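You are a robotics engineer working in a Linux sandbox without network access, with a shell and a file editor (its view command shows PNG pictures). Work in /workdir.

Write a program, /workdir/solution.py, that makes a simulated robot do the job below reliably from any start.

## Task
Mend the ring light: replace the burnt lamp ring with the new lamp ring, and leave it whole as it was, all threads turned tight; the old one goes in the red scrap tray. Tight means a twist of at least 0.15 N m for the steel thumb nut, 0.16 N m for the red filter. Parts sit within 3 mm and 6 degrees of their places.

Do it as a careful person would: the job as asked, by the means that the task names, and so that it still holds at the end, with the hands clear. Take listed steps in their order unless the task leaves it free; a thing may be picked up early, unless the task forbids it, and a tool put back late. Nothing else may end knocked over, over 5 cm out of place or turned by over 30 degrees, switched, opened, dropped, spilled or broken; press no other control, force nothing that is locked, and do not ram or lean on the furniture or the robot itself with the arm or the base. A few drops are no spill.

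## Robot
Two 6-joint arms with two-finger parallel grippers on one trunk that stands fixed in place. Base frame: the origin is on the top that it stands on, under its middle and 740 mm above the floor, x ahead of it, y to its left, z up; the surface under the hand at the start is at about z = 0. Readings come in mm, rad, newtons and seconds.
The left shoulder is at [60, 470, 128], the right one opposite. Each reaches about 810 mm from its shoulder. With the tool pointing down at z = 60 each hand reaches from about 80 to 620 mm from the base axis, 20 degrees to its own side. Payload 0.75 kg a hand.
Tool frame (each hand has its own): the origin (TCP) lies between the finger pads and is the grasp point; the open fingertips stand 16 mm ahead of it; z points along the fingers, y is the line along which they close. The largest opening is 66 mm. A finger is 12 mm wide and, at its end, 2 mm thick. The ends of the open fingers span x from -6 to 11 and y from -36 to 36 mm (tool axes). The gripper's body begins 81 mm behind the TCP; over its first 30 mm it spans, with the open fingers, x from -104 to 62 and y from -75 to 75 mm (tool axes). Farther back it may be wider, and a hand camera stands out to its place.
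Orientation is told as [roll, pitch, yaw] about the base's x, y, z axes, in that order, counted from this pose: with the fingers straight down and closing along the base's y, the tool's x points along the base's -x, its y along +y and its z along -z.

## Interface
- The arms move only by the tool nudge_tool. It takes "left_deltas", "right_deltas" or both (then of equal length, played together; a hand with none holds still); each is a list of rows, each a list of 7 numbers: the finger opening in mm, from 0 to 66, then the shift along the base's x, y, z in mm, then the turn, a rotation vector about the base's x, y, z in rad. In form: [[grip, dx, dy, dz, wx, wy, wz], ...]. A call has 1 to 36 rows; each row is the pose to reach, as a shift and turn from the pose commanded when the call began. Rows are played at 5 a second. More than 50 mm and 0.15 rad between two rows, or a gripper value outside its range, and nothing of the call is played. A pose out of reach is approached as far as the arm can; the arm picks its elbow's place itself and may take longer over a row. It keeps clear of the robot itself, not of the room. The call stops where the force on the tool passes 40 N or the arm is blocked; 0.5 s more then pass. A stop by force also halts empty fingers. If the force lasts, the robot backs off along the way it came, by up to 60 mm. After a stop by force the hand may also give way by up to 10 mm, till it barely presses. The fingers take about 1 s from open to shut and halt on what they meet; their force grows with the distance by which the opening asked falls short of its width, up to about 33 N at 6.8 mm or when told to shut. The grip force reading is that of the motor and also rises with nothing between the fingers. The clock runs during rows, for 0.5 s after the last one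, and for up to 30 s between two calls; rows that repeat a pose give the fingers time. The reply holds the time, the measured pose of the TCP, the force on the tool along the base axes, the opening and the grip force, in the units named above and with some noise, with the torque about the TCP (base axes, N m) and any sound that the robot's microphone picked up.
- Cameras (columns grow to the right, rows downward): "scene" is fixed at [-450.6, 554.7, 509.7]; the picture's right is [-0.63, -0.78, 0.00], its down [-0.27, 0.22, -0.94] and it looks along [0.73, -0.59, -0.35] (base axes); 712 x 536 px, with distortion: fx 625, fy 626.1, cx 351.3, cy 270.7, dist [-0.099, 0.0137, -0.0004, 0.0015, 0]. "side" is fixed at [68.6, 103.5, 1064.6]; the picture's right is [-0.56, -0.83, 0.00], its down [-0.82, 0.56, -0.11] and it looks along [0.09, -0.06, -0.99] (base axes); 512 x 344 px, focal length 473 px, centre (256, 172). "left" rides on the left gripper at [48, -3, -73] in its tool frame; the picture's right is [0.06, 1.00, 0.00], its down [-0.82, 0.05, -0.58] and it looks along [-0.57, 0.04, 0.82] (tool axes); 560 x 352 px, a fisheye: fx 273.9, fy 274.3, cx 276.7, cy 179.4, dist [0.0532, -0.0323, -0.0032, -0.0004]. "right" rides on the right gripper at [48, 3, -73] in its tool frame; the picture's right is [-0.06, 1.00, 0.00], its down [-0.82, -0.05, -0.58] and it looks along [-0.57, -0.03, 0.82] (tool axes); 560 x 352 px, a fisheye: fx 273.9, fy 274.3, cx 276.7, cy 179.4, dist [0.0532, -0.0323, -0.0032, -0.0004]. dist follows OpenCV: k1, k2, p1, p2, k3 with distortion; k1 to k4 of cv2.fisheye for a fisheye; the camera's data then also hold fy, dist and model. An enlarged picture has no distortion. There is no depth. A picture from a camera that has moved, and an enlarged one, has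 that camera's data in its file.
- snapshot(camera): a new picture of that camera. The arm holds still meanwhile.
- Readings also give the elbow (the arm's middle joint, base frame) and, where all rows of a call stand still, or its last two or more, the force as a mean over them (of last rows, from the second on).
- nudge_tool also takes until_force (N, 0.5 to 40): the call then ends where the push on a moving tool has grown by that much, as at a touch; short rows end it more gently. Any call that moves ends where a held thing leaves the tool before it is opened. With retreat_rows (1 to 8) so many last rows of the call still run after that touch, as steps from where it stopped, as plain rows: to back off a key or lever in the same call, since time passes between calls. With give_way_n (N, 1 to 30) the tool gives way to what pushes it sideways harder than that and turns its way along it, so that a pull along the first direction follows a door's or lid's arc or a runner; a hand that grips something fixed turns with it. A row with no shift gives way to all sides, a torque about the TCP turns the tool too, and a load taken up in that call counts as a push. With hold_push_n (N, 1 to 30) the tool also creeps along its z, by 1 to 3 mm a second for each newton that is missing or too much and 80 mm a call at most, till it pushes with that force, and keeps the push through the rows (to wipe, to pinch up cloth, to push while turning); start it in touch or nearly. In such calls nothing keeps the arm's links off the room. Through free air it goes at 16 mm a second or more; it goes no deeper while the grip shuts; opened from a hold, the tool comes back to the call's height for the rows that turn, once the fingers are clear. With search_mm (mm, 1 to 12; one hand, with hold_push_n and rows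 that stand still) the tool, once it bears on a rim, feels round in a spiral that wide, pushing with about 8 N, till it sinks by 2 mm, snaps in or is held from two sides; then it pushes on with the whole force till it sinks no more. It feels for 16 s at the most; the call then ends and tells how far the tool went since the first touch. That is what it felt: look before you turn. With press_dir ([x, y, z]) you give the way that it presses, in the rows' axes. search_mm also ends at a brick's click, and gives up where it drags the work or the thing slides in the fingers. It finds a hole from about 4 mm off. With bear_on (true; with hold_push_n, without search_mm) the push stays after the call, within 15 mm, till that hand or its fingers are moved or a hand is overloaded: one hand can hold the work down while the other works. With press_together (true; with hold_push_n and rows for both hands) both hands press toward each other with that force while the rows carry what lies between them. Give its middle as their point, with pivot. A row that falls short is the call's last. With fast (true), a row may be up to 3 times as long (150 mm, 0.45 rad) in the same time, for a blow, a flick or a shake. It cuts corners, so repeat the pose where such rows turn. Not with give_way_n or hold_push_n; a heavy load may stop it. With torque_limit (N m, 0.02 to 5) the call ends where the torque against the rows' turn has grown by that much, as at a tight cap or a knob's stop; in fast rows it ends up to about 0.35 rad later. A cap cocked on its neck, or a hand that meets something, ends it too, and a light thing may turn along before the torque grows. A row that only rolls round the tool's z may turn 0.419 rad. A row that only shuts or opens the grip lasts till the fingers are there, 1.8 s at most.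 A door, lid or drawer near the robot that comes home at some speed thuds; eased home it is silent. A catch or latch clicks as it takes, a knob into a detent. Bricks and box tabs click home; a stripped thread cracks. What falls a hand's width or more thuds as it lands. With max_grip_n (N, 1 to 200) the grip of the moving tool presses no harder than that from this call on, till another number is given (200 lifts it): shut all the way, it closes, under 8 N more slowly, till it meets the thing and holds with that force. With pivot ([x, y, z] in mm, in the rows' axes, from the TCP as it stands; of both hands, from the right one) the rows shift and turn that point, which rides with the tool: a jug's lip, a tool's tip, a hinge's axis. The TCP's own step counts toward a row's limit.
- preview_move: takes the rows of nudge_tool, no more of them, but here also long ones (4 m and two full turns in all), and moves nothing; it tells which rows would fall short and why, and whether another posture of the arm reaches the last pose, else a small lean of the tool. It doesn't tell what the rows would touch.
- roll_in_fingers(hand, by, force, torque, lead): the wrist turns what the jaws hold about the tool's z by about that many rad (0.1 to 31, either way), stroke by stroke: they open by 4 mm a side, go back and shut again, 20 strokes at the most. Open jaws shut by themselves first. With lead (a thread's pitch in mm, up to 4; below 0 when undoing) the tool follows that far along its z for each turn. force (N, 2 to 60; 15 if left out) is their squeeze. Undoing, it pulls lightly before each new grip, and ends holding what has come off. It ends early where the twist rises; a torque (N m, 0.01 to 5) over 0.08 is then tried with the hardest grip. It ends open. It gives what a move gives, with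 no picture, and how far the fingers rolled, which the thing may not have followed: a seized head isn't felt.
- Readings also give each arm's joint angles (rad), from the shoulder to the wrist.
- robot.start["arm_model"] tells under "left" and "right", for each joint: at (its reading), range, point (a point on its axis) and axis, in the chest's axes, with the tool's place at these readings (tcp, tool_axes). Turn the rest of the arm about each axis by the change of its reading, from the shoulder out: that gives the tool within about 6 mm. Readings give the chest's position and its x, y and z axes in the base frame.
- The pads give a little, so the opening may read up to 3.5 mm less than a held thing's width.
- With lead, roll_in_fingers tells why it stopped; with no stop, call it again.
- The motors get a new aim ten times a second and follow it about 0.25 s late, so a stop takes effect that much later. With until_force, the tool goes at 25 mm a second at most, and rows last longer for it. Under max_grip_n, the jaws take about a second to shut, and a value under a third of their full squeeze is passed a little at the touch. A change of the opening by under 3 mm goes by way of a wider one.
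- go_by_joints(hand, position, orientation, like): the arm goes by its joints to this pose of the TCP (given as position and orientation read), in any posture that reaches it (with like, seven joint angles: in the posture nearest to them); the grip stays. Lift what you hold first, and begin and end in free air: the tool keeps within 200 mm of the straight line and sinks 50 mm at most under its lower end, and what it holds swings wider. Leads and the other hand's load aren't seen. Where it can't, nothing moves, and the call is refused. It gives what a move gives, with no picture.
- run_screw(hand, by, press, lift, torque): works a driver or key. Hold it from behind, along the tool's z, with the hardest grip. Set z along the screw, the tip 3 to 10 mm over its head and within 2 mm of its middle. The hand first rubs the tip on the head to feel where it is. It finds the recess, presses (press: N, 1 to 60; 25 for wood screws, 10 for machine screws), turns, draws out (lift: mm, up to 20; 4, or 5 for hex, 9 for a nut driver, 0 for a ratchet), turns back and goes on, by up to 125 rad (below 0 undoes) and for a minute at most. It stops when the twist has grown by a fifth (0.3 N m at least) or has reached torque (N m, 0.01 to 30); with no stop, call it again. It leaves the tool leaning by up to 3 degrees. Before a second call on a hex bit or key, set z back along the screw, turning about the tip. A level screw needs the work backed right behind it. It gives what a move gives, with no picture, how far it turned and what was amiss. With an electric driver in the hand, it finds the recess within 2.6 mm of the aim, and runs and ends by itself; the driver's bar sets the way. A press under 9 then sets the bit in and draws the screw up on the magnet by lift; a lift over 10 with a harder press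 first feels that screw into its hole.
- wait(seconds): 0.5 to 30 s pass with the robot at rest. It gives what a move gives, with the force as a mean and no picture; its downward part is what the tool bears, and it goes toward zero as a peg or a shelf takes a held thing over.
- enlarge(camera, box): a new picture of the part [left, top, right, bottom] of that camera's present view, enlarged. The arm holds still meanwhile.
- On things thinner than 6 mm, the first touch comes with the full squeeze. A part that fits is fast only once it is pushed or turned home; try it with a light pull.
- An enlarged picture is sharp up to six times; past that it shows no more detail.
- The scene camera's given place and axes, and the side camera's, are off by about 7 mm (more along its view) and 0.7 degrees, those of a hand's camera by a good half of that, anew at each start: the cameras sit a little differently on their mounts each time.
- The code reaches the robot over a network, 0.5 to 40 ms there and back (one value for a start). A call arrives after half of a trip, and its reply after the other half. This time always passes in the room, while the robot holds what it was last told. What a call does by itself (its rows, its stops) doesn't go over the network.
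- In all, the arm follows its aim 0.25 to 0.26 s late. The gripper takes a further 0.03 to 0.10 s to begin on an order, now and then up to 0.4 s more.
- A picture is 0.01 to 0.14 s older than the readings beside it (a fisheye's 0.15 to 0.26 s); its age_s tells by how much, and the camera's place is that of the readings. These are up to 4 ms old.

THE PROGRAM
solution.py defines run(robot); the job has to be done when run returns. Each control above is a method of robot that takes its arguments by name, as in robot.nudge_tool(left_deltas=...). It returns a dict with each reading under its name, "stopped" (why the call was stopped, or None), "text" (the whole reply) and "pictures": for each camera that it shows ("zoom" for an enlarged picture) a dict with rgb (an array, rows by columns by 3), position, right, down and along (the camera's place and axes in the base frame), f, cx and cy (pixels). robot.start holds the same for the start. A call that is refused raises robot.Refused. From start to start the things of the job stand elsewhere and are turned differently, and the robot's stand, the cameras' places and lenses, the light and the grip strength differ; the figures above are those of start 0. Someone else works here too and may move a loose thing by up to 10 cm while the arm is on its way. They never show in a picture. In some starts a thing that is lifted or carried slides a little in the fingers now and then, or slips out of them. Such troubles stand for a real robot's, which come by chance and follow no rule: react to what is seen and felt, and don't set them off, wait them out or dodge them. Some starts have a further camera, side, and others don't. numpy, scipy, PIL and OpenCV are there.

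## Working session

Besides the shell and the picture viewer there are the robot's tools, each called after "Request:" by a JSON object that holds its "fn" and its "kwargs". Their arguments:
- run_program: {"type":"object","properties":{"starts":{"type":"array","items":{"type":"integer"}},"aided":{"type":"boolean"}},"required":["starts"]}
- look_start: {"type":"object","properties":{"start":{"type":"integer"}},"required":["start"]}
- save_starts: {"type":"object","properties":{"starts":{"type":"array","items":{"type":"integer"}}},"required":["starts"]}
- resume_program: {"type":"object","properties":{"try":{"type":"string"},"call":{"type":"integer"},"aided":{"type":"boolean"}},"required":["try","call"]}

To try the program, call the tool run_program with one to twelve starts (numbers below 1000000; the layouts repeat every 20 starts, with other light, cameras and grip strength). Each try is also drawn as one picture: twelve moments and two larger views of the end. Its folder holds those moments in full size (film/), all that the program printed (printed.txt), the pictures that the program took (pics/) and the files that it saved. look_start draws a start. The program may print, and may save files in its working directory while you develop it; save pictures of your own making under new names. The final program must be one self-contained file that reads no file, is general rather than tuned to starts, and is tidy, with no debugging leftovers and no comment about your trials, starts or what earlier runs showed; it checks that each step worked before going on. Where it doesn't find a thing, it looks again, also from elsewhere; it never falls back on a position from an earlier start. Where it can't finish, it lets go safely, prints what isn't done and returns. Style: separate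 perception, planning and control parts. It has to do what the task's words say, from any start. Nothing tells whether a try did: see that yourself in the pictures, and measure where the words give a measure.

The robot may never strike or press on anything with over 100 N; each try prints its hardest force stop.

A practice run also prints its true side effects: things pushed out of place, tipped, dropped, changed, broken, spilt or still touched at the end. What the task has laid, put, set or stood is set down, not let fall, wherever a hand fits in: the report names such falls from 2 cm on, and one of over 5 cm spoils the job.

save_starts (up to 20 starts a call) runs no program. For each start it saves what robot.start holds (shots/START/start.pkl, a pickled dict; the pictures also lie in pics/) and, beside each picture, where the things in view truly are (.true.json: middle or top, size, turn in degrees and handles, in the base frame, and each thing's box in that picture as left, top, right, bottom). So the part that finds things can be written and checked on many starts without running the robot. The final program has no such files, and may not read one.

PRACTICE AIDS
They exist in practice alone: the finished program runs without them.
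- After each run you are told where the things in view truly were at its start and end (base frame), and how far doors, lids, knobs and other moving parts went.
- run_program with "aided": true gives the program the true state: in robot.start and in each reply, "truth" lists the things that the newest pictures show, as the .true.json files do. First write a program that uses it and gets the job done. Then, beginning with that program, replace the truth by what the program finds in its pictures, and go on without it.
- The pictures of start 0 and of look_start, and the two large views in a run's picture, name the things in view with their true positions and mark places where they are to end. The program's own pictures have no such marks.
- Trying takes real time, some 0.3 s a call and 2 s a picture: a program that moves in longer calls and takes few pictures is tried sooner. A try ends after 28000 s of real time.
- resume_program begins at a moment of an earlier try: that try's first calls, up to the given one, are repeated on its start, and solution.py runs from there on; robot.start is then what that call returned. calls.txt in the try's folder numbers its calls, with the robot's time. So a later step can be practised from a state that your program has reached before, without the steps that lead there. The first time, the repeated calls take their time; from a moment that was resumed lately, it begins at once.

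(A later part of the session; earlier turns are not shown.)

```bash
cd /workdir; cat src/c_vision.py
```

```text
# ======================================================================================
# Perception
# ======================================================================================

class View:
    """A picture with its camera's data."""

    def __init__(self, picture):
        self.rgb = np.ascontiguousarray(picture["rgb"])
        self.focal = np.array([picture["f"], picture.get("fy", picture["f"])])
        self.centre = np.array([picture["cx"], picture["cy"]])
        self.model, self.dist = picture.get("model"), picture.get("dist")
        axes = orthonormal([picture["right"], picture["down"], picture["along"]])
        self.camera = pose(axes, picture["position"])
        self.tone = cv2.GaussianBlur(16 * np.sqrt(self.rgb.astype(np.float32) + 8), (0, 0), 0.8)
        self.smooth = cv2.GaussianBlur(self.rgb.astype(np.float32), (0, 0), 1.2)
        self.blockers, self.table = [], None

    def project(self, Q):
        """The pixels of points given in the camera's frame."""
        if self.model == "fisheye":
            r = np.maximum(np.hypot(Q[:, 0], Q[:, 1]), 1e-9)
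            a = np.minimum(np.arctan2(r, Q[:, 2]), 1.3)
            bent = a * (1 + sum(k * a ** (2 * i + 2) for i, k in enumerate(self.dist)))
            return Q[:, :2] * (bent / r)[:, None] * self.focal + self.centre
        flat = Q[:, :2] / np.maximum(Q[:, 2:], 1)
        if self.model is not None:
            r2 = np.minimum((flat ** 2).sum(1, keepdims=True), 1.5)
            flat = flat * (1 + self.dist[0] * r2 + self.dist[1] * r2 ** 2)
        return flat * self.focal + self.centre

    def shows(self, Q, border=4):
        """Which of these points (camera frame) fall within the picture."""
        u = self.project(Q)
        size = np.array(self.rgb.shape[1::-1])
        ahead = Q[:, 2] > np.maximum(5, 0.56 * np.linalg.norm(Q, axis=1))
        return ahead & (u > border).all(1) & (u < size - 1 - border).all(1)

    def sees(self, Q):
        """Which of these points (camera frame) are shown, and not hidden by the hand or its load."""
        return unhidden(Q, self.shows(Q), self.blockers)

    def edge_peaks(self, pixels, normals, reach):
        """Where, and how strongly, the picture changes along a normal through each pixel."""
        offsets = np.arange(-reach - 2.0, reach + 2.5)
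        tangents = np.c_[-normals[:, 1], normals[:, 0]]
        profile = 0
        for beside in (-2, 0, 2):
            at = (pixels + beside * tangents)[:, None] + offsets[:, None] * normals[:, None]
            profile = profile + cv2.remap(self.tone, at.astype(np.float32), None, cv2.INTER_LINEAR,
                                          borderMode=cv2.BORDER_REPLICATE) / 3
        slope = np.linalg.norm(profile[:, 2:] - profile[:, :-2], axis=2) / 2
        before, here, after = slope[:, :-2], slope[:, 1:-1], slope[:, 2:]
        peak = (here > before) & (here >= after)
        fraction = 0.5 * (before - after) / np.minimum(before - 2 * here + after, -1e-6)
        return offsets[2:-2] + np.where(peak, fraction, 0), np.where(peak, here, 0)


def hidden(points, eye, planes):
    """Which points a convex solid hides from an eye."""
    a = points @ planes[:, :3].T + planes[:, 3]
    b = planes[:, :3] @ eye + planes[:, 3]
    with np.errstate(divide="ignore", invalid="ignore"):
        crossing = a / (a - b)
    enter = np.where(a > b, crossing, -np.inf).max(1)
    leave = np.where(a < b, crossing, np.inf).min(1)
    return (np.maximum(enter, 0.004) < np.minimum(leave, 1)) & ~((a > 0) & (b > 0)).any(1)


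def unhidden(Q, seen, blockers):
    """Which of the seen points (camera frame) no blocker hides."""
    seen = seen.copy()
    for planes in blockers:
        rest = np.flatnonzero(seen)
        seen[rest[hidden(Q[rest], np.zeros(3), planes)]] = False
    return seen


def screens(solids, T):
    """The solids of a thing at T (camera frame), as planes that may hide other things."""
    return [solid.planes @ inv(T) for solid in solids]


def visible_edges(view, solids, T, blockers, step):
    """Edge points of a thing at T (camera frame) that the view shows, with directions and weights."""
    eye = inv(T)[:3, 3]
    found = [(i, *solid.edges(eye, step)) for i, solid in enumerate(solids) if solid.weight]
    owner = np.concatenate([np.full(len(points), i) for i, points, _ in found])
    P, D = (np.concatenate([entry[k] for entry in found]) for k in (1, 2))
    Q = apply(T, P)
    seen = view.shows(Q)
    for i, solid in enumerate(solids):
        others = np.flatnonzero(seen & (owner != i))
        seen[others[hidden(P[others], eye, solid.planes)]] = False
    seen = unhidden(Q, seen, blockers)
    return P[seen], D[seen], np.array([solid.weight for solid in solids])[owner[seen]]


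@dataclass
class Fit:
    """A thing's pose in a camera's frame, the share of its edges found, and the pose's weight."""

    T: np.ndarray
    score: float = 0.0
    information: np.ndarray = None

    def whitener(self, floor):
        covariance = np.linalg.inv(self.information) + np.diag(floor ** 2)
        return np.linalg.cholesky(np.linalg.inv(covariance)).T


FINE = (3, 2, 1.3, 1)
NEAR = (10, 7, 5) + FINE
FAR = (25, 16) + NEAR


def fit_edges(view, solids, expected, sigma, blockers=(), scales=NEAR, pivot=(0, 0, 0),
              start=None, step=2.0):
    """Draws a model onto the picture's edges, from coarse to fine scales (in pixels)."""
    T = expected if start is None else start
    pivot, prior = np.array(pivot, float), np.diag(1 / sigma ** 2)
    for scale in scales:
        P, D, weights = visible_edges(view, solids, T, blockers, step)
        if len(P) < 12:
            return Fit(T)
        Q = apply(T, P)
        pixels = view.project(Q)
        along = view.project(Q + 0.2 * D @ T[:3, :3].T) - pixels
        length = np.maximum(np.linalg.norm(along, axis=1), 1e-9)
        normals = np.c_[along[:, 1], -along[:, 0]] / length[:, None]
        weights = weights * np.minimum(1, length / 0.2 * Q[:, 2] / view.focal[0])
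        offsets, slope = view.edge_peaks(pixels, normals, int(2.5 * scale + 1))
        rank = slope / np.maximum(slope.max(1, keepdims=True), 1e-6)
        strength = slope ** 2 / (slope ** 2 + 25) * np.sqrt(np.minimum(1, rank + 0.05))
        for _ in range(4):
            Q = apply(T, P)
            misses = offsets - ((view.project(Q) - pixels) * normals).sum(1, keepdims=True)
            likely = strength * np.exp(-0.5 * (misses / scale) ** 2)
            total = likely.sum(1)
            residual = (likely * misses).sum(1) / np.maximum(total, 1e-9)
            w = weights * total / (total + 0.15) / (4 * scale ** 2)
            n = normals * view.focal
            pull = np.c_[n, -(n * Q[:, :2]).sum(1) / Q[:, 2]] / Q[:, 2:] @ T[:3, :3]
            J = np.c_[np.cross(P - pivot, pull), pull]
            H = (J.T * w) @ J + prior
            x = np.linalg.solve(H, J.T @ (w * residual) - prior @ gap(expected, T, pivot))
            T = T @ twist(x, pivot)
    return Fit(T, float(likely.max(1) @ weights / weights.sum()), H)


def search_edges(view, solids, expected, sigma, blockers=(), pivot=(0, 0, 0), tries=8, step=2.0):
    """The best of several fits, begun from poses scattered about the expected one."""
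    pivot, dice = np.array(pivot, float), np.random.default_rng(0)
    fits = []
    for k in range(tries):
        start = expected @ twist(dice.normal(size=6) * sigma * 0.7 * (k > 1), pivot)
        scales = (FAR if k % 2 else NEAR)[:-2]
        fits.append(fit_edges(view, solids, expected, sigma, blockers, scales, pivot, start, 1.5 * step))
    best = max(fits, key=lambda fit: fit.score - 0.004 * np.sum((gap(expected, fit.T, pivot) / sigma) ** 2))
    return fit_edges(view, solids, expected, sigma, blockers, FINE[1:], pivot, best.T, step)


class Calibration:
    """Learns from pictures where a hand truly is for given joint readings.

    Its unknowns are the joints' zero errors, the camera's seat on the hand and a shift of the
    whole arm. What they leave unexplained in the last picture is kept as a local correction.
    """

    PRIOR = np.r_[np.full(6, 0.04), spread(0.4, 4), 20, 20, 5]
    PIVOT = np.array([0.0, 0.0, 100.0])

    def __init__(self, arm, mount):
        self.arm, self.nominal_mount = arm, mount
        self.x = np.zeros(15)
        self.fingers, self.sightings, self.local = None, [], np.eye(4)

    @property
    def mount(self):
        return self.nominal_mount @ twist(self.x[6:12])

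    def modelled(self, q, x=None):
        x = self.x if x is None else x
        return shift(*x[12:]) @ self.arm.forward(q + x[:6])

    def tool(self, q):
        return self.local @ self.modelled(q)

    def joints(self, T, near):
        goal = shift(*-self.x[12:]) @ inv(self.local) @ T
        return self.arm.inverse(goal, near + self.x[:6]) - self.x[:6]

    def add_fingers(self, fit):
        self.fingers = fit.T, fit.whitener(spread(0.6, 0.1))
        self.solve()

    def add_sighting(self, q, fit, place):
        """Takes in that a thing whose place is known was seen at joint angles q."""
        if len(self.sightings) < 14 and all(abs(q - old[0]).max() > 0.1 for old in self.sightings):
            self.sightings.append((q, fit.T, fit.whitener(spread(0.2, 0.8)), place))
            self.solve()
        self.local = place @ inv(fit.T) @ inv(self.modelled(q) @ self.mount)

    def solve(self):
        def residuals(x):
            mount = self.nominal_mount @ twist(x[6:12])
            rows = [x / self.PRIOR]
            if self.fingers:
                rows.append(self.fingers[1] @ gap(self.fingers[0], inv(mount)))
            for q, seen, whitener, place in self.sightings:
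                rows.append(whitener @ gap(seen, inv(self.modelled(q, x) @ mount) @ place, self.PIVOT))
            return np.concatenate(rows)

        self.x = least_squares(residuals, self.x, x_scale=self.PRIOR, loss="soft_l1", f_scale=2.5,
                               max_nfev=12).x
```

```bash
cd /workdir; cat src/d_find.py src/dd_plan.py
```

```text
# Hue (degrees), saturation, and brightness against the table's, once the colour cast is taken out.
TABLE_COLOUR = np.array([170.0, 155.0, 128.0])
COLOURS = {"red": ((-25, 14), (0.1, 1), (0.25, 9)),
           "brown": ((5, 34), (0.33, 0.85), (0.08, 0.75)),
           "gold": ((32, 60), (0.52, 1), (0.5, 9)),
           "green": ((85, 175), (0.25, 1), (0.15, 9)),
           "blue": ((195, 255), (0.22, 1), (0.2, 9)),
           "white": ((-180, 360), (0, 0.15), (0.75, 9)),
           "black": ((-180, 360), (0, 0.4), (0, 0.85)),
           "steel": ((-180, 360), (0, 0.33), (0, 9))}


def table_colour(view):
    """The table's colour in a picture that shows little else below the camera."""
    height, width = view.rgb.shape[:2]
    return np.median(view.rgb[:height // 3, width // 5:-width // 5].reshape(-1, 3), axis=0)


def colours_at(view, Q):
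    """The colours of points (camera frame), as shares of the table's colour."""
    columns, rows = np.round(view.project(Q)).astype(int).T
    return view.smooth[rows, columns] / view.table


def colour_share(view, Q, colour, blockers=()):
    """The share of those points (camera frame) in view that have this colour."""
    Q = Q[unhidden(Q, view.sees(Q), blockers)]
    if len(Q) < 8:
        return 0.0
    rgb = np.float32(colours_at(view, Q) * TABLE_COLOUR / TABLE_COLOUR[0])
    hsv = cv2.cvtColor(rgb[None], cv2.COLOR_RGB2HSV)[0]
    hsv[:, 0] -= 360 * (hsv[:, 0] > 300)
    low, high = np.array(COLOURS[colour]).T
    return float(((hsv >= low) & (hsv <= high)).all(1).mean())


def looks_bare(view, Q):
    """Which of these points (camera frame) have the colour of the table, lit or in shadow."""
    shade = np.log(colours_at(view, Q) + 0.01)
    level = shade.mean(1)
    return (abs(shade - level[:, None]).max(1) < 0.055) & (level > -0.75) & (level < 0.4)


def face_points(thing):
    """Points spread over a thing's top face."""
    if thing.kind == "tray":
        return lifted(circle((0, 0), 25, 40)[0], TRAY_FLOOR)
    radii = np.interp([0.25, 0.5, 0.75], [0, 1], [thing.bore, thing.width / 2])
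    return lifted(np.concatenate([circle((0, 0), radius, 30)[0] for radius in radii]), thing.height)


class Overhead:
    """The edges in a view, redrawn from straight above and true to scale at one height."""

    def __init__(self, view, height):
        eye = view.camera[:3, 3]
        self.cell = max(0.7, (eye[2] - height) / view.focal[0])
        count = int(0.7 * (eye[2] - height) / self.cell)
        self.corner = eye[:2] - 2 * count * self.cell
        coarse = self.corner + (np.indices((count, count)).reshape(2, -1).T * 4 + 1.5) * self.cell
        Q = apply(inv(view.camera), lifted(coarse, height))
        size = (4 * count, 4 * count)
        pixels = cv2.resize(np.float32(view.project(Q)).reshape(count, count, 2), size)
        seen = cv2.resize(np.float32(view.sees(Q)).reshape(count, count), size) > 0.99
        picture = cv2.remap(view.tone, pixels, None, cv2.INTER_LINEAR, borderMode=cv2.BORDER_REPLICATE)
        gx, gy = (cv2.Sobel(picture, -1, *order, scale=1 / 8) for order in ((0, 1), (1, 0)))
        doubled = np.dstack([(gx * gx - gy * gy).sum(2), 2 * (gx * gy).sum(2)])
        energy = (gx * gx + gy * gy).sum(2)
        self.edges = cv2.GaussianBlur(doubled * (seen / (energy + 12))[..., None], (0, 0), 0.8)

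    def match(self, points, directions):
        """For each cell, how well an outline that is centred there agrees with the edges."""
        cells = np.round(points / self.cell).astype(int)
        half = abs(cells).max()
        angle = 2 * np.arctan2(directions[:, 0], -directions[:, 1])
        score = 0
        for channel, wave in enumerate((np.cos(angle), np.sin(angle))):
            kernel = np.zeros((2 * half + 1, 2 * half + 1), np.float32)
            np.add.at(kernel, tuple((cells + half).T), wave / len(wave))
            score = score + cv2.filter2D(self.edges[..., channel], -1, kernel, borderType=cv2.BORDER_CONSTANT)
        return score


def propose(view, thing, level, count=8):
    """Poses at which the outline of a thing that stands at this level might lie."""
    overhead = Overhead(view, level + thing.height)
    found = [solid.edges(UP * 1e5, 2 * overhead.cell) for solid in thing.solids()]
    points, directions = (np.concatenate(column) for column in zip(*found))
    on_top = points[:, 2] > thing.height - 0.01
    yaws = [0.0] if thing.round else np.arange(0, math.pi, math.pi / 36)
    scores = np.array([overhead.match(*(a[on_top] @ turn(UP * yaw).T[:, :2] for a in (points, directions)))
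                       for yaw in yaws])
    best = scores.max(0)
    peaks = np.argwhere((best > 0.15) & (best == ndimage.maximum_filter(best, int(12 / overhead.cell))))
    peaks = sorted(map(tuple, peaks), key=lambda peak: -best[peak])[:count]
    return [standing((*(overhead.corner + np.array(peak) * overhead.cell), level),
                     yaws[scores[:, peak[0], peak[1]].argmax()]) for peak in peaks]


def find_loose(view, thing, level=0.0, wanted=lambda p: True):
    """The pose of a thing that lies flat at this level and at a wanted place, or None."""
    best, best_score = None, 0.0
    for guess in propose(view, thing, level):
        expected = inv(view.camera) @ guess
        if not wanted(guess[:3, 3]) or colour_share(view, apply(expected, face_points(thing)), thing.colour) < 0.3:
            continue
        sigma = np.r_[0.012, 0.012, 0.01 if thing.round else 0.1, 4, 4, 1.5]
        fit = fit_edges(view, thing.solids(), expected, sigma, view.blockers, NEAR[2:],
                        (0, 0, thing.height), step=1.2)
        if fit.score > max(best_score, 0.42):
            found = view.camera @ fit.T
            best, best_score = standing((*found[:2, 3], level), yaw_of(found)), fit.score
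    return best


def find_held(view, part, expected):
    """The fit of a part between the fingers (camera frame), or None. A slight tilt counts as none."""
    def fit_with(tilt, scales):
        sigma = np.r_[np.radians([tilt, 0.3, 0.5 if part.round else 1.5]), 1.5, 3, 3]
        return fit_edges(view, part.solids(), expected, sigma, view.fingers, scales,
                         (0, 0, part.height / 2), step=1.0)

    level, free = fit_with(0.2, NEAR), fit_with(8, FAR)
    fit = free if free.score > level.score + 0.07 else level
    return fit if fit.score > 0.4 else None


def find_on_light(view, part, light, others, lifts):
    """How far above its seat a part sits on the light (camera frame), or None if it is not there."""
    seat, blockers = light @ shift(*part.seat), view.blockers + screens(light_solids(others), light)
    sigma = np.r_[0.008, 0.008, 0.004, 0.4, 0.4, 3]
    fits = [fit_edges(view, part.solids(foot=False), seat @ shift(0, 0, lift), sigma, blockers, NEAR[2:],
                      (0, 0, part.height), step=1.0) for lift in lifts]
    for fit in sorted(fits, key=lambda fit: -fit.score):
        lift = apply(inv(seat) @ fit.T, UP * part.height)[2] - part.height
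        colour = colour_share(view, apply(fit.T, face_points(part)), part.colour, blockers)
        if fit.score > 0.42 and colour > 0.2 and lift > -2.5:
            return max(lift, 0.0)
    return None


def find_light(view, parts):
    """The fit of the whole light under the red filter, or None if the view doesn't show it."""
    cap, solids = parts[-1], light_solids(parts)
    top = np.add(cap.seat, UP * cap.height)
    for guess in propose(view, cap, cap.seat[2], count=20):
        if colour_share(view, apply(inv(view.camera) @ guess, face_points(cap)), cap.colour) < 0.4:
            continue
        guesses = [inv(view.camera) @ guess @ standing(np.negative(cap.seat), yaw)
                   for yaw in np.arange(-0.5, 0.5, 1 / 8) * math.pi]
        fits = [fit_edges(view, solids, T, spread(5, 12), view.blockers, NEAR[:-2], top, step=4) for T in guesses]
        fit = search_edges(view, solids, max(fits, key=lambda f: f.score).T, spread(3, 5), view.blockers, top)
        if fit.score > 0.5 and tilt_of(view.camera @ fit.T) < 0.2:
            return fit
    return None


# ======================================================================================
# Planning
# ======================================================================================

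TRAVEL = 170.0      # at this height of the TCP, a held part clears the light
HOVER = 62.0        # from this height of the TCP, a thing on the table is looked at
GAP = 14.0          # the open fingers are this much wider than a part
LEANS = (0.0, 0.26, 0.4, 0.52)


class Table:
    """What is known of the table top: where it is bare, and how high things stand on it."""

    CELL = 3.0
    CORNER = np.array([-180.0, -630.0])
    SHAPE = (300, 420)
    SLOPE = 1.5     # what is not known is taken to rise this steeply from where the bare table ends

    def __init__(self):
        self.bare = np.zeros(self.SHAPE, bool)
        self.points = lifted(self.CORNER + np.indices(self.SHAPE).reshape(2, -1).T * self.CELL, 0)

    def update(self, view, light):
        """Takes in a view. Only a steep look, past the light, can show that a place is taken."""
        eye, bare = view.camera[:3, 3], self.bare.reshape(-1)
        slant = np.linalg.norm(self.points - eye * [1, 1, 0], axis=1) / eye[2]
        cells = np.flatnonzero(slant < 1.4)
        Q = apply(inv(view.camera), self.points[cells])
        seen = view.sees(Q)
        cells, Q = cells[seen], Q[seen]
        free = looks_bare(view, Q)
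        steep = unhidden(Q, slant[cells] < 0.6, screens([block(35, 65, 0, 140)], inv(view.camera) @ light))
        bare[cells[free | steep]] = free[free | steep]

    def open_ground(self):
        """The bare cells, without specks, and without small patches such as those on a print."""
        bare = ~ndimage.binary_opening(~self.bare, np.ones((3, 3)), border_value=1)
        patches = ndimage.label(ndimage.binary_opening(bare, np.ones((6, 6))))[0]
        return (patches > 0) & (np.bincount(patches.ravel())[patches] >= 600)

    def lies_open(self, p, width):
        """Whether bare table has been seen round a place, as it is not round a printed picture."""
        cells = np.round((circle(p[:2], 0.7 * width + 22, 40)[0] - self.CORNER) / self.CELL).astype(int)
        inside = ((cells >= 0) & (cells < self.SHAPE)).all(1)
        return self.open_ground()[tuple(cells[inside].T)].sum() >= 12

    def covered(self, solid, T, margin):
        """The cells under a solid that stands at T."""
        near = np.flatnonzero(abs(self.points - T[:3, 3]).max(1) < 110)
        walls = solid.planes[:-2]
        inside = (apply(inv(T), self.points[near])[:, :2] @ walls[:, :2].T + walls[:, 3] < margin).all(1)
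        return np.unravel_index(near[inside], self.SHAPE)

    def heights(self, standing_solids, hollows, absent):
        """The height of each cell. Both arguments list (solid, pose); a hollow is cut down to its top."""
        known = np.zeros(self.SHAPE)
        for thing in absent:
            self.bare[self.covered(thing.solids()[0], thing.place, 14)] = True
        for solid, T in standing_solids:
            if isinstance(solid, Prism):
                self.bare[self.covered(solid, T, 14)] = True
                cells = self.covered(solid, T, 1)
                known[cells] = np.maximum(known[cells], T[2, 3] + solid.z1)
        for solid, T in hollows:
            known[self.covered(solid, T, -1)] = solid.z1
        unknown = ndimage.distance_transform_edt(~self.open_ground()) * self.CELL * self.SLOPE
        return np.maximum(known, unknown)


class Room:
    """The free space above the table at one moment."""

    LAYER = 4.0

    def __init__(self, heights):
        self.heights = heights
        self.distances = np.array([cv2.distanceTransform(np.uint8(heights <= z), cv2.DIST_L2, 5)
                                   for z in np.arange(0, 220, self.LAYER)])

    def distance(self, points):
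        """How far each point is, sideways, from anything that stands nearly as high or higher."""
        cells = np.round((points[..., :2] - Table.CORNER) / Table.CELL).astype(int)
        cells = np.clip(cells, 0, np.array(Table.SHAPE) - 1)
        layers = np.clip((points[..., 2] - 2) // self.LAYER, 0, len(self.distances) - 1).astype(int)
        return (self.distances[layers, cells[..., 0], cells[..., 1]] - 0.5) * Table.CELL

    def clearance(self, T, opening):
        """The free space round a gripper at T, and so on its way straight up from there."""
        return self.distance(apply(T, gripper_points(opening))).min()


@dataclass
class Grasp:
    """A thing's pose on the table, and its pose in the frame of the tool that holds it there."""

    place: np.ndarray
    grip: np.ndarray

    @property
    def tool(self):
        return self.place @ inv(self.grip)


def plan_grasp(hand, room, thing, place, liked_yaw, grips=None, margin=2):
    """How to hold a thing at a place: with room round the tool, upright, and near a liked yaw."""
    if hand.spare_reach(place[:3, 3] + UP * HOVER) < 8:
        return None
    if thing.round:
        yaws = liked_yaw + np.radians(np.arange(-90, 270, 10))
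    else:
        yaws = yaw_of(place) + np.array([0, math.pi])
    options = []
    for grip in grips or [thing.grasp(lean=lean) for lean in LEANS]:
        for yaw in yaws:
            grasp = Grasp(standing(place[:3, 3], yaw), grip)
            clearance = room.clearance(grasp.tool, min(WIDEST, thing.width + GAP))
            merit = min(clearance, 25) + 1.5 * min(clearance, 10)
            merit -= 2 * abs(wrap(yaw_of(grasp.tool) - liked_yaw))
            if clearance > margin:
                options.append((merit - 16 * (tilt_of(grip) > 0.15) - 8 * tilt_of(grip), grasp))
    for _, grasp in sorted(options, key=lambda option: -option[0]):
        height = TRAVEL if tilt_of(grasp.grip) > 0.15 else HOVER
        if hand.attains(grasp.tool) and hand.attains(at_height(grasp.tool, height)):
            return grasp
    return None


def plan_parking(hands, others, room, part, light, liked_yaw, avoid=()):
    """A free place near the light at which all these hands can hold a part.

    Places that the other hands reach too are kept for passing things on.
    """
    points = lifted(np.mgrid[60:480:10, -420:421:10].reshape(2, -1).T, 0)
    free = room.distance(points) - (55 if part.kind == "clamp" else part.width / 2 + 15)
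    spare = np.min([hand.spare_reach(points + UP * HOVER) for hand in hands], axis=0)
    inward = np.min([np.linalg.norm((points - hand.shoulder)[:, :2], axis=1) for hand in hands], axis=0)
    away = np.linalg.norm(points - light[:3, 3], axis=1)
    allowed = (free > 6) & (spare > 12) & (inward > 210) & (away > 115)
    for p in avoid:
        allowed &= np.linalg.norm(points - p, axis=1) > 60
    cost = abs(away - 160) + 6 * np.maximum(0, 25 - free) + 3 * np.maximum(0, 70 - spare)
    cost += np.maximum(0, 300 - inward)
    for hand in others:
        cost += 90 * (hand.spare_reach(points + UP * HOVER) > -20)
    holds = [(hand, part.grasp()) for hand in hands] + [(hand, hand.grip) for hand in hands if hand.load]
    for margin in (16, 9):
        for i in [i for i in np.argsort(cost) if allowed[i]][:300:2]:
            place = standing(points[i], liked_yaw + math.pi / 2)
            if all(plan_grasp(hand, room, part, place, liked_yaw, [grip], margin) for hand, grip in holds):
                return place
    raise Trouble(f"there is no free place for the {part.name}")


def plan_route(hand, goal):
    """Poses that lead up to the travel height, across, and down to a goal, all within reach.

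    A leaning tool backs away from what it leans from before it turns.
    """
    def rise(T):
        back = shift(*T[:2, 2] * -120 * (tilt_of(T) > 0.15), 0)
        return [at_height(T, max(T[2, 3], min(TRAVEL, hand.ceiling(T)))),
                hand.drawn_in(back @ at_height(T, max(T[2, 3], TRAVEL)))]

    if apart(goal, hand.tool) < 12 and np.linalg.norm(hand.miss(goal)[1]) < 0.2:
        return [goal]
    return rise(hand.tool) + rise(goal)[::-1] + [goal]


def survey_poses(hand):
    """Poses from which a hand's camera overlooks its side of the table."""
    side = np.sign(hand.shoulder[1])
    views = ((200, 110, 290, -35), (290, 210, 320, 0), (100, 220, 320, 0), (270, 20, 290, 0), (190, 60, 290, -150))
    return [pointing_down((x, side * y, z), side * math.radians(yaw)) for x, y, z, yaw in views]


def sighting_poses(hand, target, heights):
    """Poses from which a hand's camera sees a target from three sides."""
    towards = target - hand.shoulder
    yaws = math.atan2(towards[1], towards[0]) + np.array([0, -0.8, 0.8])
    return [hand.drawn_in(at_height(pointing_down(target - 45 * heading(yaw), yaw), z), 25)
            for yaw, z in zip(yaws, heights)]
```

```bash
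cd /workdir; cat src/e_hand.py
```

```text
# ======================================================================================
# Control: one hand
# ======================================================================================

class Hand:
    """Moves one hand to true poses, allowing for its joints' sag, friction and play.

    The robot takes rows as steps from the pose that it was last told, so that pose is kept
    here as the aim. It lies off the reading by the sag, and ahead of it by the stiction.
    """

    STICTION = np.radians([0.18, 0.2, 0.46, 0.19, 0.22, 0.11])  # a joint trails its aim by this
    PLAY = np.radians([0.1, 0.05, 0.05, 0.14, 0.06, 0.07])      # a link trails its motor by this
    SLIGHT = np.radians([0.02, 0.05, 0.05, 0.06, 0.06, 0.1])    # not worth a move
    LOADING = np.radians([0, 0.0014, 0, 0, 0, 0])   # more stiction for each mm of the arm's lever
    CLOSE_UP = [137, 0, 417, 280]

    def __init__(self, robot, side):
        self.robot, self.side = robot, side
        self.arm = Kinematics(robot.start, side)
        self.motors, self.slack, self.sag = None, np.zeros(6), np.zeros(6)
        self.opening, self.load, self.grip, self.table = WIDEST, None, None, None
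        self.read(robot.start)
        mount = inv(self.reading) @ View(robot.start["pictures"][side]).camera
        self.calibration, self.aim = Calibration(self.arm, mount), self.reading

    def call(self, control, **arguments):
        try:
            return getattr(self.robot, control)(**arguments)
        except self.robot.Refused as refusal:
            raise Trouble(f"the robot refused: {refusal}") from None

    def read(self, reply):
        def get(name):
            return np.array(reply[f"{self.side}_{name}"], float)

        R = Rotation.from_euler("xyz", get("orientation")).as_matrix() @ DOWN
        self.reading = pose(R, get("position"))
        self.track(self.arm.inverse(self.reading, get("joint angles")[Kinematics.JOINTS]))
        self.width, self.force, self.moment = float(get("width")), get("contact_force"), get("moment")
        self.stopped = reply.get("stopped")

    def track(self, motors):
        if self.motors is not None:
            self.slack = np.clip(self.slack - (motors - self.motors), -self.PLAY, self.PLAY)
        self.motors = motors

    @property
    def joints(self):
        return self.motors + self.slack

    @property
    def tool(self):
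        return self.calibration.tool(self.joints)

    @property
    def position(self):
        return self.tool[:3, 3]

    @property
    def camera(self):
        return self.tool @ self.calibration.mount

    @property
    def shoulder(self):
        return self.arm.shoulder + self.calibration.x[12:]

    def spare_reach(self, p):
        """How much farther the arm could stretch with the tool pointing down at p."""
        return self.arm.span - np.linalg.norm(p + UP * self.arm.hand_length - self.shoulder, axis=-1)

    def stretch(self, T):
        """The way from the shoulder to the wrist, with the tool at T."""
        return apply(T, (0, 0, -self.arm.hand_length)) - self.shoulder

    def attains(self, T):
        """Whether a pose is within reach, not too near the shoulder, and off the joints' stops."""
        if self.ceiling(T) < T[2, 3] or np.linalg.norm(self.stretch(T)[:2]) < 150:
            return False
        q, (low, high) = self.joints_for(T), self.arm.limits.T
        return abs(q[5]) < 2.8 and ((low + 0.03 < q) & (q < high - 0.03)).all()

    def ceiling(self, T):
        """The greatest height that the tool reaches straight above T."""
        x, y, z = self.stretch(T)
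        return T[2, 3] - z + math.sqrt(max((self.arm.span - 4) ** 2 - x * x - y * y, 0))

    def drawn_in(self, T, spare=4):
        """The pose at the height of T that is nearest to it and within reach."""
        x, y, z = self.stretch(T)
        excess = max(0, 1 - math.sqrt((self.arm.span - spare) ** 2 - z * z) / math.hypot(x, y))
        return shift(-x * excess, -y * excess, 0) @ T

    def holds(self, part):
        return self.opening == 0 and abs(self.width - part.width) < 4

    def holds_well(self):
        """Whether the load still sits deep and straight between the fingers."""
        x = gap(self.load.grasp(), self.grip, UP * self.load.hold)
        bite = self.load.height - self.load.hold + x[5]
        return bite > 2.5 and np.linalg.norm(x[:2]) < 0.15 and abs(x[4]) < 7

    def last_joint(self, p, yaws):
        """The last joint's angle with the tool pointing down at p, for each yaw."""
        return wrap(self.joints_for(pointing_down(p, 0))[5] - self.arm.clockwise[5] * np.asarray(yaws))

    def picture(self, close=True):
        """A picture from the hand's camera: enlarged about the fingertips, or its whole view."""
        if close:
            view = View(self.call("enlarge", camera=self.side, box=self.CLOSE_UP)["pictures"]["zoom"])
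        else:
            view = View(self.call("snapshot", camera=self.side)["pictures"][self.side])
        self.track(self.arm.inverse(view.camera @ inv(self.calibration.nominal_mount), self.motors))
        if self.table is None and not close:
            self.table = table_colour(view)
        view.camera, view.table, view.joints = self.camera, self.table, self.joints
        view.fingers = [planes @ self.calibration.mount for planes in finger_hulls(self.width)]
        view.blockers = list(view.fingers)
        if self.load:
            view.blockers += screens(self.load.solids(), inv(self.calibration.mount) @ self.grip)
        return view

    def fix_aim(self):
        """Makes the aim known, by sending the hand to where it is."""
        aim = self.reading
        angles = Rotation.from_matrix(aim[:3, :3] @ DOWN).as_euler("xyz")
        self.read(self.call("go_by_joints", hand=self.side, position=aim[:3, 3].tolist(),
                            orientation=angles.tolist()))
        self.aim = aim

    def stiction(self, q):
        return self.STICTION + self.LOADING * self.arm.lever(q)

    def aim_for(self, q):
        """The aim that holds the motors at q. The shoulder sags the more, the more it is loaded."""
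        return self.arm.forward(q + self.sag - 2 * self.LOADING * (self.arm.lever(q) - 200))

    def play(self, steps):
        """Leads the aim through (motor angles, opening) steps, in as many calls as they need."""
        goals = [(self.aim_for(q), opening) for q, opening in steps]
        while goals:
            rows, T = [], self.aim
            while goals and len(rows) < 36:
                x, opening = gap(T, goals[0][0]), goals[0][1]
                only_rolls = np.linalg.norm(x[:2]) < 0.001 and np.linalg.norm(x[3:]) < 0.5
                swing = np.linalg.norm(x[:3]) / (0.41 if only_rolls else 0.145)
                count = math.ceil(max(1, swing, np.linalg.norm(x[3:]) / 48))
                T = T @ twist(x / count) if count > 1 else goals.pop(0)[0]
                rows.append(np.r_[opening, (T - self.aim)[:3, 3], turn_vector((T @ inv(self.aim))[:3, :3])])
            reply = self.call("nudge_tool", **{f"{self.side}_deltas": np.array(rows).tolist()})
            self.read(reply)
            self.aim, self.opening = T, opening
            if "out of reach" in reply["text"]:
                self.aim = self.aim_for(self.motors)
            if self.stopped:
                self.aim = self.reading
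                raise Trouble(self.stopped)

    def drive(self, path, learn=True):
        """Leads the links through closely spaced joint angles, and leaves the joints relaxed."""
        steps, links, ways = [], self.joints, np.zeros(6)
        for following in path:
            moving = abs(following - links) * math.sqrt(len(path)) > self.SLIGHT
            ways = np.where(moving, np.sign(following - links), ways)
            links = following
            motors = np.where(ways != 0, links + ways * self.PLAY, self.motors)
            steps.append((motors + ways * self.stiction(motors), self.opening))
        self.play(steps + [steps[-1], (motors, self.opening)])
        if learn:
            self.sag += 0.4 * np.clip(motors - self.motors, -0.02, 0.02)

    def joints_for(self, goal):
        """The joint angles at a true pose, with the last joint within half a turn of its middle."""
        near = self.joints - self.arm.clockwise * wrap(yaw_of(goal) - yaw_of(self.tool))
        q = self.calibration.joints(goal, near)
        return np.r_[q[:5], wrap(q[5])]

    def move(self, *goals, pace=30.0, learn=True):
        """Straight moves through true poses, at most pace mm a row."""
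        start, first, path = self.tool, self.joints, []
        for goal in goals:
            last, way = self.joints_for(goal), goal[:3, 3] - start[:3, 3]
            if np.linalg.norm(way) < 1 and abs(last - first).max() < 0.02 and goal is not goals[-1]:
                continue
            spin = wrap(yaw_of(goal) - yaw_of(start))
            lean = turn_vector((turn(UP * spin) @ start[:3, :3]).T @ goal[:3, :3])
            count = math.ceil(max(1, np.linalg.norm(way) / pace, abs(last - first).max() / 0.12))
            q = first
            for t in np.arange(1, count + 1) / count:
                R = turn(UP * spin * t) @ start[:3, :3] @ turn(lean * t)
                q = self.calibration.joints(pose(R, start[:3, 3] + way * t), q)
                path.append(np.r_[q[:5], first[5] + (last[5] - first[5]) * t])
            start, first = goal, last
        self.drive(path, learn)

    def joint_step(self, way, spin=(0, 0, 0), free=(0, 1, 3, 4, 5)):
        """The change of the free joints that shifts the fingertips, and turns them as far as it can."""
        T, axes, points = self.arm.chain(self.joints + self.calibration.x[:6])
        J = np.r_[axes.T * 30, np.cross(axes, apply(T, (0, 0, TIP)) - points).T]
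        change = np.zeros(6)
        change[list(free)] = np.linalg.lstsq(J[:, free], np.r_[np.multiply(spin, 30), way], rcond=None)[0]
        return change

    def miss(self, goal):
        """The shift of the fingertips and the turn that are missing to a true pose."""
        tool = self.tool
        return apply(goal, (0, 0, TIP)) - apply(tool, (0, 0, TIP)), turn_vector(goal[:3, :3] @ tool[:3, :3].T)

    def settle(self, goal, within=0.6, pace=30.0, tries=5):
        """Moves to a true pose. The last bit is left to the joints that stick the least."""
        for _ in range(tries):
            way, spin = self.miss(goal)
            high = abs(way[2]) > within + 1
            if np.linalg.norm(way[:2]) < within and not high and np.linalg.norm(spin) < 0.012 * (within + 1):
                return True
            if np.linalg.norm(way) > 4 or np.linalg.norm(spin) > 0.012 * (within + 1):
                self.move(goal, pace=pace)
            else:
                self.drive([self.joints + self.joint_step(way * [1, 1, high], spin)])
        return False

    def touch_down(self, goal):
        """Lowers the load, the last bit step by step, until it bears. False if that is above the goal."""
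        self.move(shift(0, 0, 5) @ goal, pace=5, learn=False)
        for height in range(3, -12, -2):
            if self.force[2] > 4.5 or self.miss(goal)[0][2] > 1.5:
                break
            self.move(shift(0, 0, height) @ goal, learn=False)
        return self.miss(goal)[0][2] > -5.5

    def jaws(self, opening):
        self.play([(self.motors, min(opening, WIDEST))] * 2)

    def strain(self, push):
        """The motor angles that press down (above 0) or pull up by so many mm past the stiction."""
        change = self.joint_step((0, 0, -push), free=range(6))
        ways = np.sign(change) * (abs(change) > self.SLIGHT)
        return self.motors + change + ways * self.stiction(self.motors)

    def roll(self, angle, opening, push=0.0, last_push=0.0):
        """Sets the jaws, then turns the hand clockwise about its own axis while it presses or pulls."""
        count = math.ceil(abs(angle) / 0.4)
        during, after = self.strain(push), self.strain(last_push)
        steps = [(self.motors, self.opening), (self.motors, opening)] if opening != self.opening else []
        steps += [(during, opening)] * (push != 0 and opening != self.opening)
        steps += [(during + self.arm.clockwise * angle * (i + 1) / count, opening) for i in range(count)]
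        self.play(steps + [(after + self.arm.clockwise * angle, opening)] * 2)

    def pulls_free(self, height):
        """Goes on pulling at what is gripped. True if it follows, well above where the hand was."""
        for _ in range(4):
            if self.force[2] < -10 or self.position[2] > height + 7:
                break
            self.play([(self.strain(-5), 0)] * 3)
        return self.position[2] > height + 7

    def rise(self, height):
        self.move(at_height(self.tool, height), pace=12, learn=False)

    def twist_felt(self):
        """The torque with which the work resists a clockwise turn."""
        return -float(self.moment @ self.reading[:3, 2])
```

```bash
cd /workdir; sed -n 1,300p src/f_job.py
```

```text
# ======================================================================================
# Control: the job
# ======================================================================================

class Bench:
    """What is where: the light, the parts on it, and the things that lie loose."""

    def __init__(self):
        self.parts = list_parts()
        self.mounted = list(self.parts)
        self.new_ring = replace(self.parts[0], name="new lamp ring", colour="green")
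        self.tray = Thing("scrap tray", "tray", "red", 100, 28)
        self.light, self.mast, self.table = None, np.eye(4), Table()

    def loose(self):
        return [thing for thing in (*self.parts, self.new_ring, self.tray) if thing.place is not None]

    def seat(self, part):
        return self.light @ shift(*part.seat)

    def room(self, without=None):
        solids = [(solid, self.mast) for solid in MAST]
        solids += [(solid, self.light) for solid in light_solids(self.mounted)]
        solids += [(solid, thing.place) for thing in self.loose() if thing is not without
                   for solid in thing.solids()]
        hollows = [(block(*TRAY_INSIDE, 0, 0), self.tray.place)] if self.tray.place is not None else []
        return Room(self.table.heights(solids, hollows, [t for t in self.loose() if t is without]))

    def in_tray(self, p):
        return self.tray.place is not None and (abs(apply(inv(self.tray.place), p)[:2]) < TRAY_INSIDE).all()

    def could_be(self, thing, p):
        """Whether a thing seen at p lies on the table and is not a like thing that is known."""
        twins = [other for other in self.loose() if other is not thing and other.colour == thing.colour
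                 and other.kind == thing.kind]
        alone = all(apart(other.place, shift(*p)) > thing.width * 0.8 for other in twins)
        return alone and self.table.lies_open(p, thing.width)


class Looking:
    """Moves the hands about, and keeps the bench and the hands' calibration up to date."""

    def __init__(self, robot):
        self.hands = [Hand(robot, "left"), Hand(robot, "right")]
        self.bench = Bench()

    def other(self, hand):
        return self.hands[hand is self.hands[0]]

    def rest(self, hand):
        goal = pointing_down((270, math.copysign(440, hand.shoulder[1]), 260), 0)
        if apart(goal, hand.tool) > 60:
            hand.move(*plan_route(hand, goal))

    def travel(self, hand, goal, within=3.0):
        """Takes a hand over everything to a pose, with the other hand out of the way."""
        self.rest(self.other(hand))
        hand.move(*plan_route(hand, goal))
        if not hand.settle(goal, within, tries=3) and np.linalg.norm(hand.miss(goal)[0]) > within + 8:
            hand.fix_aim()
            raise Trouble(f"the {hand.side} hand does not get to {goal[:3, 3].round()}")

    def survey(self):
        """Finds the light, calibrates both hands on it, and finds the new ring and the tray."""
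        bench = self.bench
        for hand in self.hands:
            hand.fix_aim()
        self.seek_light()
        for hand in self.hands:
            self.calibrate(hand)
            for T in survey_poses(hand)[:3]:
                self.travel(hand, T, 15)
                self.overlook(hand, [thing for thing in (bench.tray, bench.new_ring) if thing.place is None
                                     or apart(thing.place, hand.camera) < 150])
        bench.mast = shift(*np.mean([hand.calibration.x[12:14] for hand in self.hands], axis=0), 0)
        for thing in (bench.tray, bench.new_ring):
            if thing.place is None:
                self.search(thing)

    def seek_light(self):
        for hand in self.hands:
            for T in survey_poses(hand):
                self.travel(hand, T, 15)
                view = hand.picture(close=False)
                fit = find_light(view, self.bench.parts)
                if fit:
                    seen = view.camera @ fit.T
                    self.bench.light = standing(apply(seen, UP * 60) * [1, 1, 0], wrap(yaw_of(seen), math.pi))
                    hand.calibration.add_sighting(view.joints, fit, self.bench.light)
                    return
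        raise Trouble("the ring light was not found")

    def calibrate(self, hand):
        for k, T in enumerate(sighting_poses(hand, self.bench.light[:3, 3], (230, 195, 180))):
            self.travel(hand, T, 8)
            if k == 0:
                self.overlook(hand, [], chart=False)
                view = hand.picture()
                hand.calibration.add_fingers(fit_edges(
                    view, finger_edges(hand.width), inv(hand.calibration.mount), spread(0.4, 4), scales=FAR))
            self.sight_light(hand, spread(4, 12) if k == 0 else spread(1.5, 5), tries=24 if k == 0 else 6)

    def overlook(self, hand, wanted, chart=True):
        """Takes a wide picture, charts the table in it, and notes where wanted things lie."""
        view = hand.picture(close=False)
        if chart:
            self.bench.table.update(view, self.bench.light)
        for thing in wanted:
            found = self.find(view, thing)
            thing.place = thing.place if found is None else found

    def find(self, view, thing):
        def wanted(p):
            return self.bench.could_be(thing, p)

        found = find_loose(view, thing, 0.0, wanted)
        if found is not None and thing.kind != "tray" and self.bench.in_tray(found[:3, 3]):
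            return find_loose(view, thing, TRAY_FLOOR, wanted)
        return found

    def sight_light(self, hand, sigma=spread(0.5, 3), tries=0):
        """Looks at the light, and corrects by it where the hand is and how it holds its load."""
        view = hand.picture()
        if hand.load:
            self.check_grip(hand, view)
        solids, expected = light_solids(self.bench.mounted), inv(view.camera) @ self.bench.light
        fit = fit_edges(view, solids, expected, sigma, view.blockers, pivot=Calibration.PIVOT)
        if tries or fit.score < 0.5:
            fit = search_edges(view, solids, expected, np.maximum(sigma, spread(1, 4)), view.blockers,
                               Calibration.PIVOT, tries or 8)
        if fit.score < 0.42:
            raise Trouble("the light does not look as it should")
        hand.calibration.add_sighting(view.joints, fit, self.bench.light)
        view.camera = hand.camera
        return view

    def check_grip(self, hand, view):
        """Measures how the load sits in the fingers."""
        part, mount = hand.load, hand.calibration.mount
        fit = find_held(view, part, inv(mount) @ hand.grip) if hand.holds(part) else None
        if fit is None:
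            raise Trouble(f"the {part.name} is not in the fingers")
        hand.grip = mount @ fit.T
        view.blockers = view.fingers + screens(part.solids(), fit.T)

    def sight_part(self, hand, part, lifts):
        """Looks for a part on the light, near these lifts. Returns its lift, or None."""
        others = [other for other in self.bench.mounted if other is not part]
        view = self.sight_light(hand)
        return find_on_light(view, part, inv(view.camera) @ self.bench.light, others, lifts)

    def sight_loose(self, hand, part):
        """Looks for a loose part under the fingers, and elsewhere if it is not there."""
        found = self.find(hand.picture(), part)
        if found is None:
            self.search(part)
        else:
            part.place = found
        return found is not None

    def look_round(self, thing):
        """Looks from three sides at where a thing lies, and at the table about it."""
        hand = max(self.hands, key=lambda hand: hand.spare_reach(thing.place[:3, 3]))
        for T in sighting_poses(hand, thing.place[:3, 3], [200] * 3):
            self.travel(hand, T, 15)
            self.overlook(hand, [thing])

    def search(self, thing):
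        """Looks for a thing: round where it was last known, then over the whole table."""
        last, thing.place = thing.place, None
        near = sorted(self.hands, key=lambda hand: 0 if last is None else -hand.spare_reach(last[:3, 3]))
        poses = [] if last is None else [(near[0], T) for T in sighting_poses(near[0], last[:3, 3], [250] * 3)]
        for hand, T in poses + [(hand, T) for hand in near for T in survey_poses(hand)]:
            self.travel(hand, T, 15)
            self.overlook(hand, [thing])
            if thing.place is not None:
                return
        raise Trouble(f"the {thing.name} was not found")


class Job(Looking):
    """Takes the light apart and puts it together again."""

    SNUG = 0.13         # N m: a thread has met its seat
    TIGHT = 0.2         # N m: what the threads need, and the wrist's own friction

    def hand_at_light(self, part):
        return max(self.hands, key=lambda hand: hand.spare_reach(self.bench.seat(part)[:3, 3] + UP * 50))

    def cross_yaw(self, hand):
        """The yaw at which the fingers close across the light, clear of its posts."""
        yaws = yaw_of(self.bench.light) + np.array([-1, 1]) * math.pi / 2
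        return yaws[abs(hand.last_joint(self.bench.light[:3, 3] + UP * 140, yaws)).argmin()]

    def stroke(self, hand, part):
        """The yaw at which a clockwise stroke on a threaded part begins, and the stroke's length."""
        if part.kind == "filter":
            return self.cross_yaw(hand) + 0.8, 1.6
        middle = hand.last_joint(self.bench.seat(part)[:3, 3] + UP * 25, 0.0) * hand.arm.clockwise[5]
        return middle + 2.65, 5.3

    def on_seat(self, part, yaw, lift):
        """The pose of a part on or above its seat, turned for a tool with this yaw."""
        return standing(self.bench.seat(part)[:3, 3] + UP * lift, yaw + math.pi / 2)

    # ---- loose parts

    def grip(self, hand, part, grip):
        hand.jaws(0)
        if not hand.holds(part):
            hand.jaws(part.width + GAP)
            raise Trouble(f"the fingers missed the {part.name}")
        hand.load, hand.grip = part, grip

    def let_go(self, hand, opening):
        hand.jaws(opening)
        hand.load = None

    def pick_up(self, hand, part):
        """Looks at a loose part and lifts it. Returns the grasp, or None if it lies elsewhere."""
        liked = self.cross_yaw(hand)
        for height, within, stray in ((HOVER, 4, 20), (TIP + part.height + 9, 1.5, 5)):
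            grasp = plan_grasp(hand, self.bench.room(part), part, part.place, liked)
            if grasp is None:
                return None
            self.travel(hand, at_height(grasp.tool, height), within)
            if height == HOVER:
                hand.jaws(part.width + GAP)
            if not self.sight_loose(hand, part) or apart(part.place, grasp.place) > stray:
                return None
            liked = yaw_of(grasp.tool)
        skew = 0.0 if part.round else wrap(yaw_of(part.place) - yaw_of(grasp.place), math.pi)
        grasp.place = standing(part.place[:3, 3], yaw_of(grasp.place) + skew)
        hand.settle(grasp.tool, 1.2, pace=6, tries=3)
        self.grip(hand, part, grasp.grip)
        part.place = None
        hand.rise(hand.position[2] + 35)
        self.check_grip(hand, hand.picture())
        return grasp

    def fetch(self, hand, part):
        """Gets a loose part well into a hand.

        If only the other hand gets at it, or only a leaning one, it is first moved to a better place.
        """
        for _ in range(10):
            holder = next((h for h in self.hands if h.load is part), None)
            if holder is hand and hand.holds_well():
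                return
            if holder:
                self.park(holder, {hand, holder})
            if part.place is None:
                self.search(part)
            room = self.bench.room(part)
            able = [h for h in (hand, self.other(hand)) if plan_grasp(h, room, part, part.place, 0)]
            if not able:
                self.look_round(part)
                raise Trouble(f"no hand can get at the {part.name}")
            grasp = self.pick_up(able[0], part)
            if grasp and tilt_of(grasp.grip) < 0.15 and not able[0].holds_well():
                self.lower_to(able[0], grasp.place)
        raise Trouble(f"the {part.name} could not be picked up")

    def lower_to(self, hand, place):
        """Lowers the load until it stands at a place. False if it meets something on the way."""
        part = hand.load
        self.check_grip(hand, hand.picture())
        goal = place @ inv(hand.grip)
        hand.move(shift(0, 0, 20) @ goal, pace=15)
        if not hand.touch_down(goal):
            hand.rise(HOVER)
            return False
        stands = hand.tool @ hand.grip
        part.place = standing(np.r_[stands[:2, 3], place[2, 3]], yaw_of(stands))
        self.let_go(hand, part.width + 11)
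        hand.rise(HOVER)
        self.sight_loose(hand, part)
        return True

    def park(self, hand, users):
        """Sets the load down on a free place where the users can take it up again."""
        part, liked, taken = hand.load, self.cross_yaw(hand), []
        others = [h for h in self.hands if h not in users]
        for _ in range(5):
            place = plan_parking(users, others, self.bench.room(), part, self.bench.light, liked, taken)
            taken.append(place[:3, 3])
            grasp = plan_grasp(hand, self.bench.room(), part, place, liked, [hand.grip])
            self.travel(hand, hand.drawn_in(at_height(grasp.tool @ shift(-48, 0, 0), TRAVEL)), 12)
            self.overlook(hand, [])
            room = self.bench.room()
            grasp = plan_grasp(hand, room, part, place, yaw_of(grasp.tool), [hand.grip])
            if grasp and room.distance(place[:3, 3]) > part.width / 2 + 8:
                self.travel(hand, at_height(grasp.tool, HOVER), 4)
                if self.lower_to(hand, grasp.place):
                    return
        raise Trouble(f"the {part.name} could not be set down")

    def scrap(self, part):
        """Sets a part down in the tray."""
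        tray = self.bench.tray
```

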